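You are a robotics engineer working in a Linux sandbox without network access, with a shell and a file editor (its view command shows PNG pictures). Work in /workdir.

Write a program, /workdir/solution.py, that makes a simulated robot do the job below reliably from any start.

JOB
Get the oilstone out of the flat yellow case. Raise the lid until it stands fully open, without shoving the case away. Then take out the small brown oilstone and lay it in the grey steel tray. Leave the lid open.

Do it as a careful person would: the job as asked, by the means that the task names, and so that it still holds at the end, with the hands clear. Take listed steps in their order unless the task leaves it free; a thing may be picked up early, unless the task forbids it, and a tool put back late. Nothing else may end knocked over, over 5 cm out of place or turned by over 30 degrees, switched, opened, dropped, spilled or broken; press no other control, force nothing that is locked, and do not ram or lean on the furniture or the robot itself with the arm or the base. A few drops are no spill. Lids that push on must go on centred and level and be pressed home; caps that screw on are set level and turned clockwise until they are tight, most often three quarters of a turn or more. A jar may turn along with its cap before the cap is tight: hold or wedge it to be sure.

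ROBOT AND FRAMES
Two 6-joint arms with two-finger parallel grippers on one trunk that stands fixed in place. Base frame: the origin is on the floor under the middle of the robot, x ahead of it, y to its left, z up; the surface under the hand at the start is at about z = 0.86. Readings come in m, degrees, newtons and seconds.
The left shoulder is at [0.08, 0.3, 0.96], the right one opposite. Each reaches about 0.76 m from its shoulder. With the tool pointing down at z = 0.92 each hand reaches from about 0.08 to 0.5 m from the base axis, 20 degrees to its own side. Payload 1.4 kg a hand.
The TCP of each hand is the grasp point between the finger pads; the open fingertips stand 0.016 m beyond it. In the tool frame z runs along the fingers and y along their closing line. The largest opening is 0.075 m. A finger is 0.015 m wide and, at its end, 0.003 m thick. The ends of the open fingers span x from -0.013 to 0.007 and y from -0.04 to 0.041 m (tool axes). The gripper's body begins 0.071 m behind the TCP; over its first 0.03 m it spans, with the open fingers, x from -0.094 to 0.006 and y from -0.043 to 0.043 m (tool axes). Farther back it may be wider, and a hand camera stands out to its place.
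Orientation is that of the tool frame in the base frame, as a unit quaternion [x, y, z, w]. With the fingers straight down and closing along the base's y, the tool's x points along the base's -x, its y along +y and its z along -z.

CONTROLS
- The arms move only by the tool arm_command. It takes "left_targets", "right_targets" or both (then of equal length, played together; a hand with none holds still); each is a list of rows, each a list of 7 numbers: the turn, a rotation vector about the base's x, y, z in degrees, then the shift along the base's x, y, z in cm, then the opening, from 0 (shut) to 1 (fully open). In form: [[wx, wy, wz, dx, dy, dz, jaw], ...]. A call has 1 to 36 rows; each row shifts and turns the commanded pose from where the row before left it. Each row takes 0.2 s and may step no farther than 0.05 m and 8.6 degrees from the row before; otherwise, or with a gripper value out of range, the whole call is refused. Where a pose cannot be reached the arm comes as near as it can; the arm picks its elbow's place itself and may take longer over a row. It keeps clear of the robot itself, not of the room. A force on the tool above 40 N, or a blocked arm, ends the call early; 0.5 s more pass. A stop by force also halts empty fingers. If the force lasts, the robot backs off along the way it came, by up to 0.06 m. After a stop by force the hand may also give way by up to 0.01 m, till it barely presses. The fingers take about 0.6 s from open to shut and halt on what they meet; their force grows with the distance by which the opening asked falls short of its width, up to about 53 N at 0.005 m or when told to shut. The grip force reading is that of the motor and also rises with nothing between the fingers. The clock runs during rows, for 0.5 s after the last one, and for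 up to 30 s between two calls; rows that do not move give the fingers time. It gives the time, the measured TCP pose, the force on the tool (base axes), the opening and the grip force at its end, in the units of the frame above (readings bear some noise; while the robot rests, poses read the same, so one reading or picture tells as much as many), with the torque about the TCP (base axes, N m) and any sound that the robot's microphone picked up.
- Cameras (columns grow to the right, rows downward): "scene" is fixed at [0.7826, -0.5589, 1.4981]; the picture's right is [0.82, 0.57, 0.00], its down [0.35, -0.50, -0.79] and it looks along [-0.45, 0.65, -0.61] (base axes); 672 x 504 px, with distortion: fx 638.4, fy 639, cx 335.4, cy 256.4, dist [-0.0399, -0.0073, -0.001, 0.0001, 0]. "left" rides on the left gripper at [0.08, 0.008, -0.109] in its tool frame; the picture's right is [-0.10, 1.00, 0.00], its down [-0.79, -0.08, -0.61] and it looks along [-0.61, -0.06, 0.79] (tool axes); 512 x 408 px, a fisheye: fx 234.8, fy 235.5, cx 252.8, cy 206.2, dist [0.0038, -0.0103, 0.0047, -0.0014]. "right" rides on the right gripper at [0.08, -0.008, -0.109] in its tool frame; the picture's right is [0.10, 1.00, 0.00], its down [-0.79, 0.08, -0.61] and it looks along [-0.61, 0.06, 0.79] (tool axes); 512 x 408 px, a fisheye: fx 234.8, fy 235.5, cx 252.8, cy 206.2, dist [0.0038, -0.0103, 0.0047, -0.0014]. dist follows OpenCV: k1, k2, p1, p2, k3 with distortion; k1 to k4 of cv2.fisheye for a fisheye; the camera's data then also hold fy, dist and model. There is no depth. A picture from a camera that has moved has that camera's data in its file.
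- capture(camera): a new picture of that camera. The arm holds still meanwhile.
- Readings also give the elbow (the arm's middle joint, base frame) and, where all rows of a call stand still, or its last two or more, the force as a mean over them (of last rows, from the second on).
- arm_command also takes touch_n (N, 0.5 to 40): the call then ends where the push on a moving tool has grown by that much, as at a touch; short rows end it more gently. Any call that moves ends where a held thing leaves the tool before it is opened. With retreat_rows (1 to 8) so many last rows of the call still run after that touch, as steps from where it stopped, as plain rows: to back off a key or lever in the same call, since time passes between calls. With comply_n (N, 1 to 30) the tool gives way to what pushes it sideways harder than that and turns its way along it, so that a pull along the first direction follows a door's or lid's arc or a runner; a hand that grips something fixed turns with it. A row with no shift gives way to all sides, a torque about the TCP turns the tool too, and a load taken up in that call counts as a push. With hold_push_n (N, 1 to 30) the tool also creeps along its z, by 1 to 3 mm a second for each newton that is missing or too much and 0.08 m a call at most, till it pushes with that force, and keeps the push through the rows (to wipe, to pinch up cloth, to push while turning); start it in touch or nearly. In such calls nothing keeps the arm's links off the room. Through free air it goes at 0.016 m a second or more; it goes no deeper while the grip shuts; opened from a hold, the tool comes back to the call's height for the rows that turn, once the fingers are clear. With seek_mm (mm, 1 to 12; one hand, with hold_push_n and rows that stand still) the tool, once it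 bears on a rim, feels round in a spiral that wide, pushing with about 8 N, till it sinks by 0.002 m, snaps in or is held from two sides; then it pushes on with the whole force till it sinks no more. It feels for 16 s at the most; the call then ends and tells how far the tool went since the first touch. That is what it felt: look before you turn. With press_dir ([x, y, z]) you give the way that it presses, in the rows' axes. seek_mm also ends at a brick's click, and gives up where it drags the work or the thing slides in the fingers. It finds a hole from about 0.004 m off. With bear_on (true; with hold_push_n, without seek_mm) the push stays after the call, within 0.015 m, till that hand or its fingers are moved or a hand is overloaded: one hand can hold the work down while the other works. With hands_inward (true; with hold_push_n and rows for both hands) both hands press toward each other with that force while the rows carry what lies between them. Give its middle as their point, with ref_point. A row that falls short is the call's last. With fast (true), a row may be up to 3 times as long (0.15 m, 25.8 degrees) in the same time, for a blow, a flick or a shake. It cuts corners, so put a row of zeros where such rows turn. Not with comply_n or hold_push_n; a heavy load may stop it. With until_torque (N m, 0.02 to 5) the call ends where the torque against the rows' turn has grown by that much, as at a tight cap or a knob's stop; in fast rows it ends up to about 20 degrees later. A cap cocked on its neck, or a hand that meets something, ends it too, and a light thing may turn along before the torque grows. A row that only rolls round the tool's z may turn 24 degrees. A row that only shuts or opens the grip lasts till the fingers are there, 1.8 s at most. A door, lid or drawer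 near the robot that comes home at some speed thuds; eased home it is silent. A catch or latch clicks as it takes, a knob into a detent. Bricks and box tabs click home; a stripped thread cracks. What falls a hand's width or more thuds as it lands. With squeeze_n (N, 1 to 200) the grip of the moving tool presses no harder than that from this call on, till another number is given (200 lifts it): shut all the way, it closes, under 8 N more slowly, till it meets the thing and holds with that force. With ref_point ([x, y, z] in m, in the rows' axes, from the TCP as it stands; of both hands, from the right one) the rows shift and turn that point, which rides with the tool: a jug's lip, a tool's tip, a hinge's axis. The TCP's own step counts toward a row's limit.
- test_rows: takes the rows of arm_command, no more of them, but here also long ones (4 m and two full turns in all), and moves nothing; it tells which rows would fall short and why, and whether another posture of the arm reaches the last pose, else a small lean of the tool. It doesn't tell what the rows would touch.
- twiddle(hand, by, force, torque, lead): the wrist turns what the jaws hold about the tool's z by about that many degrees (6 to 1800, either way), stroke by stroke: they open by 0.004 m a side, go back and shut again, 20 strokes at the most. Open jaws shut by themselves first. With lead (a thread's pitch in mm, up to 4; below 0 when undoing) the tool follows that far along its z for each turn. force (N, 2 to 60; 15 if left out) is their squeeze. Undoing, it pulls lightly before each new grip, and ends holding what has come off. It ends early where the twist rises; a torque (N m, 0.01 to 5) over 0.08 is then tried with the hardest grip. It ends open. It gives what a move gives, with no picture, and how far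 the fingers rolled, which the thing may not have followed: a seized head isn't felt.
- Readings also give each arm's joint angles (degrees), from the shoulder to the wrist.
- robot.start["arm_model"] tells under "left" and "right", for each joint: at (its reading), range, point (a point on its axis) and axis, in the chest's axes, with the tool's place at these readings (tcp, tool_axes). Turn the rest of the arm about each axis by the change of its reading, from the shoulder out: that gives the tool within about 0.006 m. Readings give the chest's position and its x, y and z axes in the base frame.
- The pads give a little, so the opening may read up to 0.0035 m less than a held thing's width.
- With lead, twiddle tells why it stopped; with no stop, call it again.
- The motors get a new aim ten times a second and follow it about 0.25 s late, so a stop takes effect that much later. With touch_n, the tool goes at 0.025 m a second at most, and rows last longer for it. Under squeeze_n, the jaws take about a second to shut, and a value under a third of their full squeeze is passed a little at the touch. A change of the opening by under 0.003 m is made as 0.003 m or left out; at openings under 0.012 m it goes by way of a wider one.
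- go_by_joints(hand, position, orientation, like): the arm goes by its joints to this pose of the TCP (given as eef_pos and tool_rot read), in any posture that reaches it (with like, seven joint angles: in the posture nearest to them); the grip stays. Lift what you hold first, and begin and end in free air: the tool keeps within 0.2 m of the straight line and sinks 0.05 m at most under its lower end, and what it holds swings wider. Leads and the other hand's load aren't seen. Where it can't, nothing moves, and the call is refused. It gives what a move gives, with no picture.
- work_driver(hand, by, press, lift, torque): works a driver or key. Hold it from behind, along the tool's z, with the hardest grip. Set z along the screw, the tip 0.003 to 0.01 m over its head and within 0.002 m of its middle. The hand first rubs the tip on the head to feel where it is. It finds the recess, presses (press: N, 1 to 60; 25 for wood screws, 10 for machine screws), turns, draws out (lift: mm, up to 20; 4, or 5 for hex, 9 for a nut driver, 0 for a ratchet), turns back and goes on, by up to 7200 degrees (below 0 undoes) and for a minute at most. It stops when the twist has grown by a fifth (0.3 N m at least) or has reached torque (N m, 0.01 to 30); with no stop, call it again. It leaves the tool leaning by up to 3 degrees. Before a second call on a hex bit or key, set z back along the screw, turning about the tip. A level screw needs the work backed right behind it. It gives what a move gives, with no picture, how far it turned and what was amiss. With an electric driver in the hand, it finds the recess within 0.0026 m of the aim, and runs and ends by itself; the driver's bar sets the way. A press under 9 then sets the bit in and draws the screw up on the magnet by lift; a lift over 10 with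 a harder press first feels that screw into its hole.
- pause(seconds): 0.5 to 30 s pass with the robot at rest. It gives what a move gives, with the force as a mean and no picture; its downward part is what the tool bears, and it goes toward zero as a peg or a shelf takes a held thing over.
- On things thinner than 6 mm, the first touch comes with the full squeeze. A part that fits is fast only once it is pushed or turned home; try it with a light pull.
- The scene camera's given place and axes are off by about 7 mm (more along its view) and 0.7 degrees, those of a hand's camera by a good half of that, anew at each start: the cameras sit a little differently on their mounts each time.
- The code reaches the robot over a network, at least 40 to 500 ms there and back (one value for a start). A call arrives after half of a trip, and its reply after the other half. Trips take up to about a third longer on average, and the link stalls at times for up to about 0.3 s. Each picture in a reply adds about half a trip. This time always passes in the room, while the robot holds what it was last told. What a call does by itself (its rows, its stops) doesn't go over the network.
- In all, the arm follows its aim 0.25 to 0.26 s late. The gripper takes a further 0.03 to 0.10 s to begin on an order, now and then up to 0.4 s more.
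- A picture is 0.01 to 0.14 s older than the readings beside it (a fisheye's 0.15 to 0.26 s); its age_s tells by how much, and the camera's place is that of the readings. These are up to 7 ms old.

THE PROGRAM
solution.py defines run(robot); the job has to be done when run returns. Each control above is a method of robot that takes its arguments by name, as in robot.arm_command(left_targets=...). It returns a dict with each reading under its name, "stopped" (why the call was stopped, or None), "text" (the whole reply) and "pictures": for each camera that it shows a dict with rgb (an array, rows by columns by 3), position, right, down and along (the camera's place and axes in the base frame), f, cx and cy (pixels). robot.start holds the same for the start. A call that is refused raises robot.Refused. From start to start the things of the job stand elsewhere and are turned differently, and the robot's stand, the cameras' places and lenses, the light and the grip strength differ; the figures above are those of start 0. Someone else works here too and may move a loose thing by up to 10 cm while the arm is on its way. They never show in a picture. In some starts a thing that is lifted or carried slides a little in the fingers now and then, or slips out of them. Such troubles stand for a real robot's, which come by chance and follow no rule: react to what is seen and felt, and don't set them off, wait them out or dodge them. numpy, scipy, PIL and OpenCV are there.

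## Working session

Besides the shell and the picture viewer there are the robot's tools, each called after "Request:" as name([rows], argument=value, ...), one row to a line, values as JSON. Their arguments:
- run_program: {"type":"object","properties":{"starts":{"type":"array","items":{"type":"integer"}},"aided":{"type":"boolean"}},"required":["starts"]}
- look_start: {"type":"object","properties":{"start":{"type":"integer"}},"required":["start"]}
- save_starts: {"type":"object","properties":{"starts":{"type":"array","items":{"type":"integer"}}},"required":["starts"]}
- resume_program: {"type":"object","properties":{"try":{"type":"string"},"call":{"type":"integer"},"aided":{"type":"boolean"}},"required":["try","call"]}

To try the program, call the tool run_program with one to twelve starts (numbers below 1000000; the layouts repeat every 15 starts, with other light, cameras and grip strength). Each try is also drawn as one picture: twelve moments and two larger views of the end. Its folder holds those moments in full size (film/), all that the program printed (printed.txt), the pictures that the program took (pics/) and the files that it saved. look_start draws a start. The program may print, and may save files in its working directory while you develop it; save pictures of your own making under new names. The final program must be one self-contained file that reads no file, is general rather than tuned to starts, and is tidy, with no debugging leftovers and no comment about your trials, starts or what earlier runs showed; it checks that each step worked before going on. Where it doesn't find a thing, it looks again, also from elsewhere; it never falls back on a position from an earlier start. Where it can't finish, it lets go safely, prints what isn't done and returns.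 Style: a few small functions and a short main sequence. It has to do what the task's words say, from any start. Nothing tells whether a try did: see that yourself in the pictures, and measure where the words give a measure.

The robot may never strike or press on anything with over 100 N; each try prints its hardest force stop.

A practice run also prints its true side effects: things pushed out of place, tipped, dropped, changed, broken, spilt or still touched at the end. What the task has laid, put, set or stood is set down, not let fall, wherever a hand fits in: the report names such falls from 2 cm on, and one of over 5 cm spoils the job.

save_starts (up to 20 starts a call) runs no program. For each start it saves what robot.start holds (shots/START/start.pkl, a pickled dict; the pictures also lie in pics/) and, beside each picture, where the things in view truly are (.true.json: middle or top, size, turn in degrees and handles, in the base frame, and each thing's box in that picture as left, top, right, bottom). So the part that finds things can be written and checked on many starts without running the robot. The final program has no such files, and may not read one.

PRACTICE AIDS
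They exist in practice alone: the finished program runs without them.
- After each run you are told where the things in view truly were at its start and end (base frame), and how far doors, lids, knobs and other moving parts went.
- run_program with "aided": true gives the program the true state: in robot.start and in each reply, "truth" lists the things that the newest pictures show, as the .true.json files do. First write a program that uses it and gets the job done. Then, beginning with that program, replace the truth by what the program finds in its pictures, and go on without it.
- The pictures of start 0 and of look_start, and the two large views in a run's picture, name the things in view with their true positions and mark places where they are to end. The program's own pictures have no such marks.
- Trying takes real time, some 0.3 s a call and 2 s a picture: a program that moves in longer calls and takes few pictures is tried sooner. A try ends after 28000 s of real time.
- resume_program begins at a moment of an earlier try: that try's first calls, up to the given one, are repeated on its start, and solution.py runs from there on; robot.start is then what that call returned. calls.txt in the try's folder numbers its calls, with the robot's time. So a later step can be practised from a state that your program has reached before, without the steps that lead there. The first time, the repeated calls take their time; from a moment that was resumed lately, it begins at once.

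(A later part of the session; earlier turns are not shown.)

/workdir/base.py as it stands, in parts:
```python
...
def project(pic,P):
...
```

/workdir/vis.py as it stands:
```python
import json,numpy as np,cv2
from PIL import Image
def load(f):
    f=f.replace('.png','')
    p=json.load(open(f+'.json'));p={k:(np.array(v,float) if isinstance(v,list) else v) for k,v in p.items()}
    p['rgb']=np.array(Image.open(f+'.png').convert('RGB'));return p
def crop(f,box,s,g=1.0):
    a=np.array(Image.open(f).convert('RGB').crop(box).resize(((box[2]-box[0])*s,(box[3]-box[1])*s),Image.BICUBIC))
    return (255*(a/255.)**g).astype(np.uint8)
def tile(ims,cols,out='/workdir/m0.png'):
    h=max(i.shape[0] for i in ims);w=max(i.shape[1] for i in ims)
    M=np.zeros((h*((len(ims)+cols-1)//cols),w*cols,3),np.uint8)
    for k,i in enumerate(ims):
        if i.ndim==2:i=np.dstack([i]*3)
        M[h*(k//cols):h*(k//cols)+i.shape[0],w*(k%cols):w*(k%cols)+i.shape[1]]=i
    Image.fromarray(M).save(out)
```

```bash
cd /workdir/runs; f(){ sed -E "s/right cmd //; s/None \{[^}]*\}//; s/F \[[^]]*\]//; s/ +/ /g" $1 | cut -c1-150; }; f 005_start11/printed.txt | sed -n '5,68p' | grep -v "tip angle"; echo; f 005_start8/printed.txt | sed -n '12,50p' | awk '/tip angle/{printf "%s ",$0; next}{print}' | sed -E 's/\[[^]]*\] err//'; grep -h "^x\|oilstone" 005_start{0,7,8}/printed.txt | cut -c1-140
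```

```text
[ 0.5 -0.25 0.95] err [-0.5 -2. 1.7] [ 0.3 -0.5 0. ] 0.075 lid -0.0 [[0.52, -0.25, 0.878], -90.0, 0]
[ 0.43 -0.25 1. ] err [-0.2 -1. -1.5] [0. 0.1 0.1] 0.075 lid -0.0 [[0.52, -0.25, 0.878], -90.0, 0]
x [ 0.7193 0.8853 -7.6723] [ 1.5798 2.1701 -2.0085]
[ 0.4328 -0.2509 0.9323] err [ 0.5 -0.6 1.4] [ 0.1 -0.1 -0.2] 0.075 lid -0.0 [[0.52, -0.25, 0.878], -90.0, 0]
[ 0.4323 -0.2504 0.9312] err [ 1. -0.1 1.1] [ 0.2 -0.2 -0.1] 0.075 lid -0.0 [[0.52, -0.25, 0.878], -90.0, 0]
x [ 2.3676 2.322 -7.611 ] [ 1.4599 2.3933 -2.0878]
[ 0.4581 -0.2523 0.9322] err [-3.3 0.9 -2. ] [ 0.2 0.2 -0.1] 0.075 lid -0.0 [[0.52, -0.25, 0.878], -90.0, 0]
[ 0.4608 -0.2531 0.9339] err [-2.8 0.8 -1. ] [ 0.2 -0.1 -0.1] 0.075 lid -0.0 [[0.52, -0.25, 0.878], -90.0, 0]
[ 0.4609 -0.2531 0.9449] err [-1.9 0.6 -5.5] [ 0.2 0.5 -0.1] 0.075 lid -0.0 [[0.52, -0.25, 0.878], -90.0, 0]
[ 0.4601 -0.2529 0.9558] err [ -4.5 0.6 -11.2] [ 0.1 1.5 -0.1] 0.075 lid 0.0 [[0.52, -0.25, 0.878], -90.0, 0]
[ 0.463 -0.2529 0.9667] err [ -6.9 0.2 -14.3] [ 0. 2.3 -0. ] 0.075 lid 3.2 [[0.52, -0.25, 0.878], -90.0, 0]
[ 0.4663 -0.2525 0.9775] err [ -6.8 0.1 -15.6] [0.1 2.6 0.1] 0.075 lid 7.8 [[0.52, -0.25, 0.878], -90.0, 0]
[ 0.468 -0.2525 0.9883] err [ -5.2 0.3 -13.9] [-0. 2.1 0.1] 0.075 lid 13.4 [[0.52, -0.25, 0.878], -90.0, 0]
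[ 0.4698 -0.2526 0.9991] err [ -3.9 0.5 -12.5] [-0. 1.7 0.1] 0.075 lid 18.7 [[0.52, -0.25, 0.878], -90.0, 0]
[ 0.4732 -0.2528 1.0095] err [ -3.9 0.8 -12.9] [-0.1 1.8 0. ] 0.075 lid 23.1 [[0.52, -0.25, 0.878], -90.0, 0]
[ 0.4837 -0.2531 1.0287] err [ -4.5 0.1 -10. ] [-0.1 1.4 0.1] 0.075 lid 33.8 [[0.52, -0.25, 0.878], -90.0, 0]
[ 0.5033 -0.2525 1.0405] err [-5.1 0.6 -5.2] [-0. 0.8 0.1] 0.075 lid 45.4 [[0.52, -0.25, 0.878], -90.0, 0]
[ 0.5256 -0.2529 1.0458] err [-2.5 0.3 8.5] [-0.1 -1.4 0.1] 0.075 lid 60.9 [[0.52, -0.25, 0.878], -90.0, 0]
[ 0.5503 -0.2526 1.0407] err [-3.9 0.3 -1.7] [-0. 0.2 0.2] 0.075 lid 68.6 [[0.52, -0.25, 0.878], -90.0, 0]
[ 0.5653 -0.2526 1.0547] err [-3.3 -0.3 0.7] [-0. -0.2 0.2] 0.075 lid 79.2 [[0.52, -0.25, 0.878], -90.0, 0]
[ 0.5848 -0.252 1.0545] err [-2.6 -0.4 1.6] [-0. -0.4 0.2] 0.075 lid 89.8 [[0.52, -0.25, 0.878], -90.0, 0]
[ 0.6039 -0.252 1.0522] err [-2.3 -0.3 2.3] [ 0.1 -0.5 0.2] 0.075 lid 104.2 [[0.52, -0.25, 0.878], -90.0, 0]
[ 0.6224 -0.252 1.0467] err [-3.2 -0.7 3.4] [ 0.1 -0.5 0.2] 0.075 lid 110.0 [[0.52, -0.25, 0.878], -90.0, 0]
[ 0.628 -0.2516 1.0438] err [-4. -0.4 3.8] [ 0. -0.4 0.4] 0.075 lid 110.0 [[0.523, -0.251, 0.878], -89.0, 0]
[ 0.598 -0.2516 1.0438] err [ 0.3 -0.1 -5.6] [0.1 1. 0.3] 0.075 lid 110.0 [[0.523, -0.251, 0.878], -89.0, 0]
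[ 0.45 -0.25 1.03] err [ 2.3 -1.1 2.4] [ 0. -0.3 0.3] 0.075 lid 110.0 [[0.523, -0.251, 0.878], -89.0, 0]
[ 0.47 -0.25 1. ] err [-1.7 -1.5 2. ] [ 0.3 -0.4 -0.3] 0.075 lid 110.0 [[0.523, -0.251, 0.878], -89.0, 0]
[ 0.463 -0.251 0.98 ] err [-2.5 -1.9 1.7] [-0.2 -0.2 -0.2] 0.075 lid 110.0 [[0.523, -0.251, 0.878], -89.0, 0]
[ 0.508 -0.281 0.945] err [-1.8 -1.1 2.6] [-0.3 -0.5 -0. ] 0.075 lid 110.0 [[0.523, -0.251, 0.878], -89.0, 0]
x [-5.476 -7.6058 -2.6867] [ 0.5478 2.3617 -0.8989]
[ 0.4965 -0.2664 0.9277] err [-0.3 -3.8 3.9] [ 0.1 -0.8 0.1] 0.0529 lid 110.0 [[0.523, -0.251, 0.878], -89.0, 0]
[ 0.4965 -0.2664 0.8877] err [-0.1 -3. 27.3] [ 0.7 -1.9 -0.4] 0.0529 lid 110.0 [[0.523, -0.251, 0.878], -89.0, 0]
[ 0.4965 -0.264 0.8658] err [-0.4 -5.7 48.1] [ 0.7 -2.8 -1.2] 0.0532 lid 110.0 [[0.523, -0.251, 0.878], -89.0, 0]
[ 0.4968 -0.2613 0.8449] err [-0.9 -8.5 67.7] [ 0.9 -3.4 -2.1] 0.0532 lid 110.0 [[0.523, -0.251, 0.878], -89.0, 0]
[ 0.4973 -0.2586 0.8249] err [ -2.8 -11.3 81.4] [ 0.9 -2.8 -2.9] 0.0532 lid 110.0 [[0.523, -0.251, 0.878], -89.0, 0]
[ 0.4973 -0.2586 0.8249] err [ 1.9 4.2 81.2] [ 5.6 -3.7 -2.1] 0.0 lid 110.0 [[0.554, -0.235, 0.878], -90.0, 0]
{'name': 'oilstone', 'centre': [0.521, -0.259, 0.875], 'size': [0.1, 0.025, 0.022], 'yaw': -91.0, 'tilt': 0, 'foot_top_z': [0.864, 0.886]}
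[ 0.4873 -0.2586 0.8949] err [10.6 5.6 20.9] [ 2.7 -3.4 0.2] 0.0 lid 110.0 [[0.554, -0.234, 0.878], -90.0, 0]
{'name': 'oilstone', 'centre': [0.521, -0.258, 0.875], 'size': [0.1, 0.025, 0.022], 'yaw': -91.0, 'tilt': 0, 'foot_top_z': [0.864, 0.886]}
[ 0.483 -0.0545 0.95 ] err [-1.9 -1.2 3.8] [ 0.3 -0.6 0.5] 0.0 lid 110.0 [[0.552, -0.202, 0.878], -101.0, 0]
{'name': 'oilstone', 'centre': [0.515, -0.219, 0.875], 'size': [0.1, 0.025, 0.022], 'yaw': -103.0, 'tilt': 0, 'foot_top_z': [0.864, 0.886]}
[ 0.5185 -0.0469 0.9427] err [-3.1 0.7 5. ] [ 0.4 -0.6 0.7] 0.0 lid 110.0 [[0.552, -0.202, 0.878], -101.0, 0]
[ 0.5185 -0.0469 0.8927] err [-1.8 1.2 9.3] [ 0.4 -0.7 0.6] 0.0 lid 110.0 [[0.552, -0.202, 0.878], -101.0, 0]
[ 0.5185 -0.0469 0.8867] err [-2. 1.2 8.2] [ 0.4 -0.6 0.7] 0.0 lid 110.0 [[0.552, -0.202, 0.878], -101.0, 0]
[ 0.5185 -0.0469 0.8807] err [-2. 1.4 8.8] [ 0.4 -0.6 0.7] 0.0 lid 110.0 [[0.552, -0.202, 0.878], -101.0, 0]
[ 0.5185 -0.0469 0.8747] err [-1.5 1.5 9.3] [ 0.4 -0.7 0.6] 0.0 lid 110.0 [[0.552, -0.202, 0.878], -101.0, 0]
[ 0.5185 -0.0469 0.8687] err [-1.6 1.5 12.9] [ 0.4 -0.7 0.6] 0.0 lid 110.0 [[0.552, -0.202, 0.878], -101.0, 0]

 [-2.1 0.2 1.8] [-0.2 -0.1 -0.3] 0.075 lid -0.0 [[0.52, -0.15, 0.878], -90.0, 0]
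 [-2.2 0.2 1.2] [-0.2 0.2 -0.4] 0.075 lid -0.0 [[0.52, -0.15, 0.878], -90.0, 0]
 tip angle -6.0 r 126.2  [-2.4 -0.2 -5. ] [-0.5 0.6 -0.2] 0.075 lid -0.0 [[0.52, -0.15, 0.878], -90.0, 0]
 tip angle -3.8 r 126.0  [-3.4 -1.1 -7.9] [-0.6 1.3 -0.1] 0.075 lid -0.0 [[0.52, -0.15, 0.878], -90.0, 0]
 tip angle -0.1 r 126.5  [ -5.5 -1.5 -13.7] [-0.9 2.2 -0.2] 0.075 lid 1.8 [[0.52, -0.15, 0.878], -90.0, 0]
 tip angle 2.2 r 127.2  [ -6.7 -1.7 -15.8] [-1.3 2.5 -0.2] 0.075 lid 5.7 [[0.52, -0.15, 0.878], -90.0, 0]
 tip angle 6.2 r 126.4  [ -5.6 -1.3 -15.9] [-1.3 2.4 -0.1] 0.075 lid 10.7 [[0.52, -0.15, 0.878], -90.0, 0]
 tip angle 11.3 r 124.4  [ -4.5 -0.8 -13.9] [-0.8 2. -0. ] 0.075 lid 16.1 [[0.52, -0.15, 0.878], -90.0, 0]
 tip angle 17.3 r 125.0  [ -4.7 0.1 -15.1] [-0.9 2.2 0. ] 0.075 lid 20.1 [[0.52, -0.15, 0.878], -90.0, 0]
 tip angle 21.7 r 125.3  [ -5. 0.6 -13.1] [-0.7 1.8 0. ] 0.075 lid 30.3 [[0.52, -0.15, 0.878], -90.0, 0]
 tip angle 32.4 r 126.8  [-4.8 0.1 -3.8] [-0.2 0.7 0.1] 0.075 lid 43.8 [[0.52, -0.15, 0.878], -90.0, 0]
 tip angle 45.6 r 128.0  [-3.2 0.6 8.9] [ 0.3 -1. -0.2] 0.075 lid 58.9 [[0.52, -0.15, 0.878], -90.0, 0]
 tip angle 59.5 r 124.7  [-4.8 0.2 -2.7] [-0.2 0.8 0. ] 0.075 lid 65.5 [[0.52, -0.15, 0.878], -90.0, 0]
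 tip angle 66.3 r 99.9  [-3.7 0.8 0.4] [ 0. 0. -0.1] 0.075 lid 77.0 [[0.52, -0.15, 0.878], -90.0, 0]
 tip angle 77.2 r 112.7  [-3. 0.3 1.8] [ 0.1 -0.2 -0.2] 0.075 lid 87.5 [[0.52, -0.15, 0.878], -90.0, 0]
 tip angle 87.6 r 111.4  [-3.2 0.8 2.8] [-0.1 -0.3 -0.2] 0.075 lid 97.6 [[0.52, -0.15, 0.878], -90.0, 0]
 tip angle 97.4 r 110.9  [-2.8 2.4 3.3] [-0. -0.5 -0.2] 0.075 lid 110.0 [[0.52, -0.15, 0.878], -90.0, 0]
 tip angle 107.5 r 110.6  [-4.9 4.5 4.7] [ 0.2 -0.5 0.4] 0.075 lid 110.0 [[0.521, -0.15, 0.879], -90.0, 1]
 tip angle 110.7 r 110.6  [ 0.1 -0.5 -6.5] [-0.4 1. 0.2] 0.075 lid 110.0 [[0.52, -0.15, 0.878], -90.0, 0]
 [2.4 1.4 4.9] [-0. -0.4 0.2] 0.075 lid 110.0 [[0.52, -0.15, 0.878], -90.0, 0]
 [-2.8 -1.6 2.2] [ 0.5 -0.4 -0.1] 0.075 lid 110.0 [[0.52, -0.15, 0.878], -90.0, 0]
 [-2.2 0.2 0.1] [-0. -0.3 0. ] 0.075 lid 110.0 [[0.52, -0.15, 0.878], -90.0, 0]
x [  6.8995  -1.2326 -12.5839] [-0.094   1.8849 -0.5452]
x [  8.853   -0.7457 -12.4291] [-0.3309  1.8693 -0.7458]
x [-4.94   -5.1811 -7.322 ] [0.5723 2.6369 0.7463]
{'name': 'oilstone', 'centre': [0.508, -0.176, 0.875], 'size': [0.1, 0.025, 0.022], 'yaw': -92.0, 'tilt': 0, 'foot_top_z': [0.864, 0.886]}
{'name': 'oilstone', 'centre': [0.493, -0.177, 0.924], 'size': [0.1, 0.025, 0.022], 'yaw': -92.0, 'tilt': 2, 'foot_top_z': [0.913, 0.936]}
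{'name': 'oilstone', 'centre': [0.475, -0.01, 0.927], 'size': [0.1, 0.025, 0.022], 'yaw': -162.0, 'tilt': 3, 'foot_top_z': [0.914, 0.94]}
x [  0.9382  -0.0142 -11.0919] [-1.5868  1.5831  0.3005]
x [  4.0764   1.2887 -11.2122] [-1.7175  1.8247 -0.0364]
x [-2.9054 -1.3725 -5.9647] [-0.343   1.1594  2.3063]
{'name': 'oilstone', 'centre': [0.574, -0.2, 0.877], 'size': [0.1, 0.025, 0.022], 'yaw': -89.0, 'tilt': 10, 'foot_top_z': [0.864, 0.89]}
{'name': 'oilstone', 'centre': [0.561, -0.202, 0.927], 'size': [0.1, 0.025, 0.022], 'yaw': -89.0, 'tilt': 13, 'foot_top_z': [0.913, 0.941]}
{'name': 'oilstone', 'centre': [0.525, -0.037, 0.931], 'size': [0.1, 0.025, 0.022], 'yaw': -159.0, 'tilt': 3, 'foot_top_z': [0.918, 0.944]}
x [-10.6666   5.1209   9.4421] [-1.9283 -2.3675  1.0635]
x [-8.8238  6.7816  9.1401] [-2.3028 -2.2548  1.1337]
x [-3.6115 -0.421   4.9379] [ 0.6498 -4.2515  3.6913]
{'name': 'oilstone', 'centre': [0.525, -0.149, 0.877], 'size': [0.1, 0.025, 0.022], 'yaw': -89.0, 'tilt': 9, 'foot_top_z': [0.864, 0.89]}
{'name': 'oilstone', 'centre': [0.511, -0.148, 0.924], 'size': [0.1, 0.025, 0.022], 'yaw': -89.0, 'tilt': 11, 'foot_top_z': [0.91, 0.937]}
{'name': 'oilstone', 'centre': [0.472, 0.0, 0.943], 'size': [0.1, 0.025, 0.022], 'yaw': -158.0, 'tilt': 3, 'foot_top_z': [0.931, 0.956]}
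```

```bash
cd /workdir; python3 -c "
from vis import *
import pickle
ims=[]
L=pickle.load(open('runs/005_start0/log.pkl','rb'))
print([(i,o['tag']) for i,o in enumerate(L)])
for i in (6,8,10,12,13,16,17,20,21,23,25,26):
    p=list(L[min(i,len(L)-1)]['pictures'].values())[0]
    ims.append(cv2.resize(p['rgb'],(460,367),interpolation=cv2.INTER_AREA))
tile(ims,4)"
```

```text
[(0, 'survey'), (1, 'survey'), (2, 'survey'), (3, 'over'), (4, 'hookhigh'), (5, 'hooklow'), (6, 'hook'), (7, 'lift'), (8, 'lift'), (9, 'lift'), (10, 'lift'), (11, 'lift'), (12, 'open'), (13, 'open2'), (14, 'open2'), (15, 'open2'), (16, 'pregrasp'), (17, 'grasp'), (18, 'held'), (19, 'held'), (20, 'held'), (21, 'bench'), (22, 'benchfar'), (23, 'benchfar'), (24, 'benchfar'), (25, 'bench'), (26, 'bench')]
```

View /workdir/m0.png

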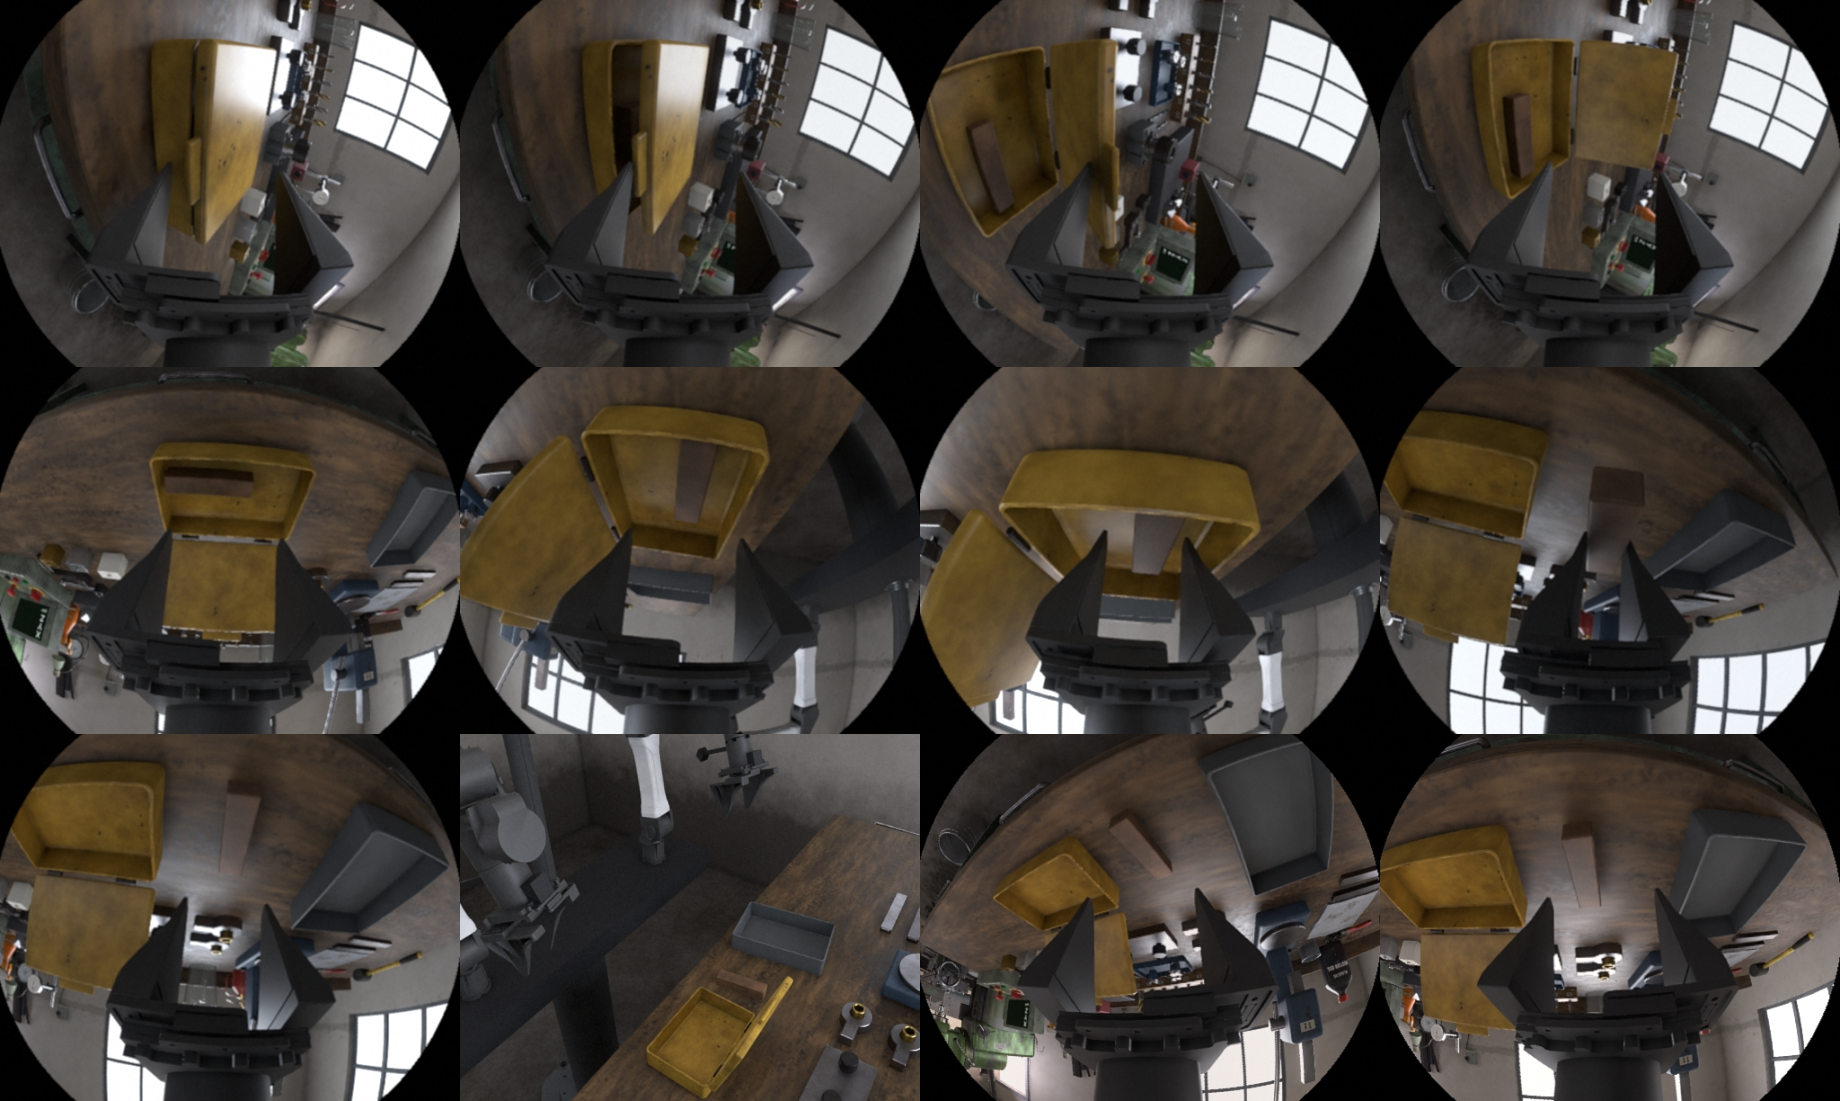

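```bash
cd /workdir; cat > t1.py <<'E'
from vis import *
from base import *
for s in (0,11):
    L=pickle.load(open(f'runs/005_start{s}/log.pkl','rb'))
    print(s,[(i,t['centre'][:2],t['yaw']) for i,o in enumerate(L[:14]) for t in o['truth'] if t['name']=='oilstone' and i in(0,2,3,4,5,7,13)])
ims=[]
def view(f,plane,val):
    p=load(f);p.update(position=np.array([0.08,-0.0085,-0.109]),right=np.array([.097,.995,0]),down=np.array([-.788,.077,-.611]),along=np.array([-.608,.059,.792]))
    if plane=='x': a,z=np.meshgrid(np.arange(-.07,.07,.00025),np.arange(.025,-.09,-.00025));P=np.dstack([a*0+val,a,z])
    else: a,z=np.meshgrid(np.arange(-.11,.03,.00025),np.arange(.025,-.09,-.00025));P=np.dstack([a,a*0+val,z])
    q=project(p,P).astype(np.float32);im=cv2.remap(p['rgb'],q[...,0],q[...,1],cv2.INTER_CUBIC);im=(255*(im/255.)**.55).astype(np.uint8)
    g=(abs(a*100-np.round(a*100))<.01)|(abs(z*100-np.round(z*100))<.01);im[g]=im[g]*.6+[0,100,100]
    im[(abs(a)<1e-4)|(abs(z)<1e-4)]=[255,0,0]
    ims.append(im)
d='runs/003_start1/pics/'
view(d+'047_right','x',0.003);view(d+'010_right','x',0.003);view(d+'010_right','y',0.0375)
tile(ims,3)
ims=[]
for s in (0,7,8):
    L=pickle.load(open(f'runs/005_start{s}/log.pkl','rb'))
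    for o in L[-6:]:
        p=list(o['pictures'].values())[0];t=[t for k in L for t in k['truth'] if t['name']=='oilstone'][-1]
        u,v=project(p,t['centre']).astype(int)
        a=cv2.GaussianBlur(p['rgb'].astype(np.float32),(0,0),1.0);f=(a[...,0]-2*a[...,1]+a[...,2])/(a.sum(2)+10)
        c=lambda im:cv2.resize(cv2.getRectSubPix(im,(130,130),(float(u),float(v))),(165,165))
        ims.append(np.hstack([c((255*(p['rgb']/255.)**.7).astype(np.uint8)),np.dstack([c(np.clip(f*2500+40,0,255).astype(np.uint8))]*3)]))
tile(ims,6,'m1.png')
E
python3 t1.py
```

```text
0 [(0, [0.52, -0.15], -90.0), (5, [0.504, -0.176], -91.0), (7, [0.504, -0.176], -91.0), (13, [0.505, -0.176], -91.0)]
11 [(0, [0.52, -0.25], -90.0), (5, [0.487, -0.273], -92.0), (7, [0.487, -0.273], -92.0), (13, [0.491, -0.274], -91.0)]
```

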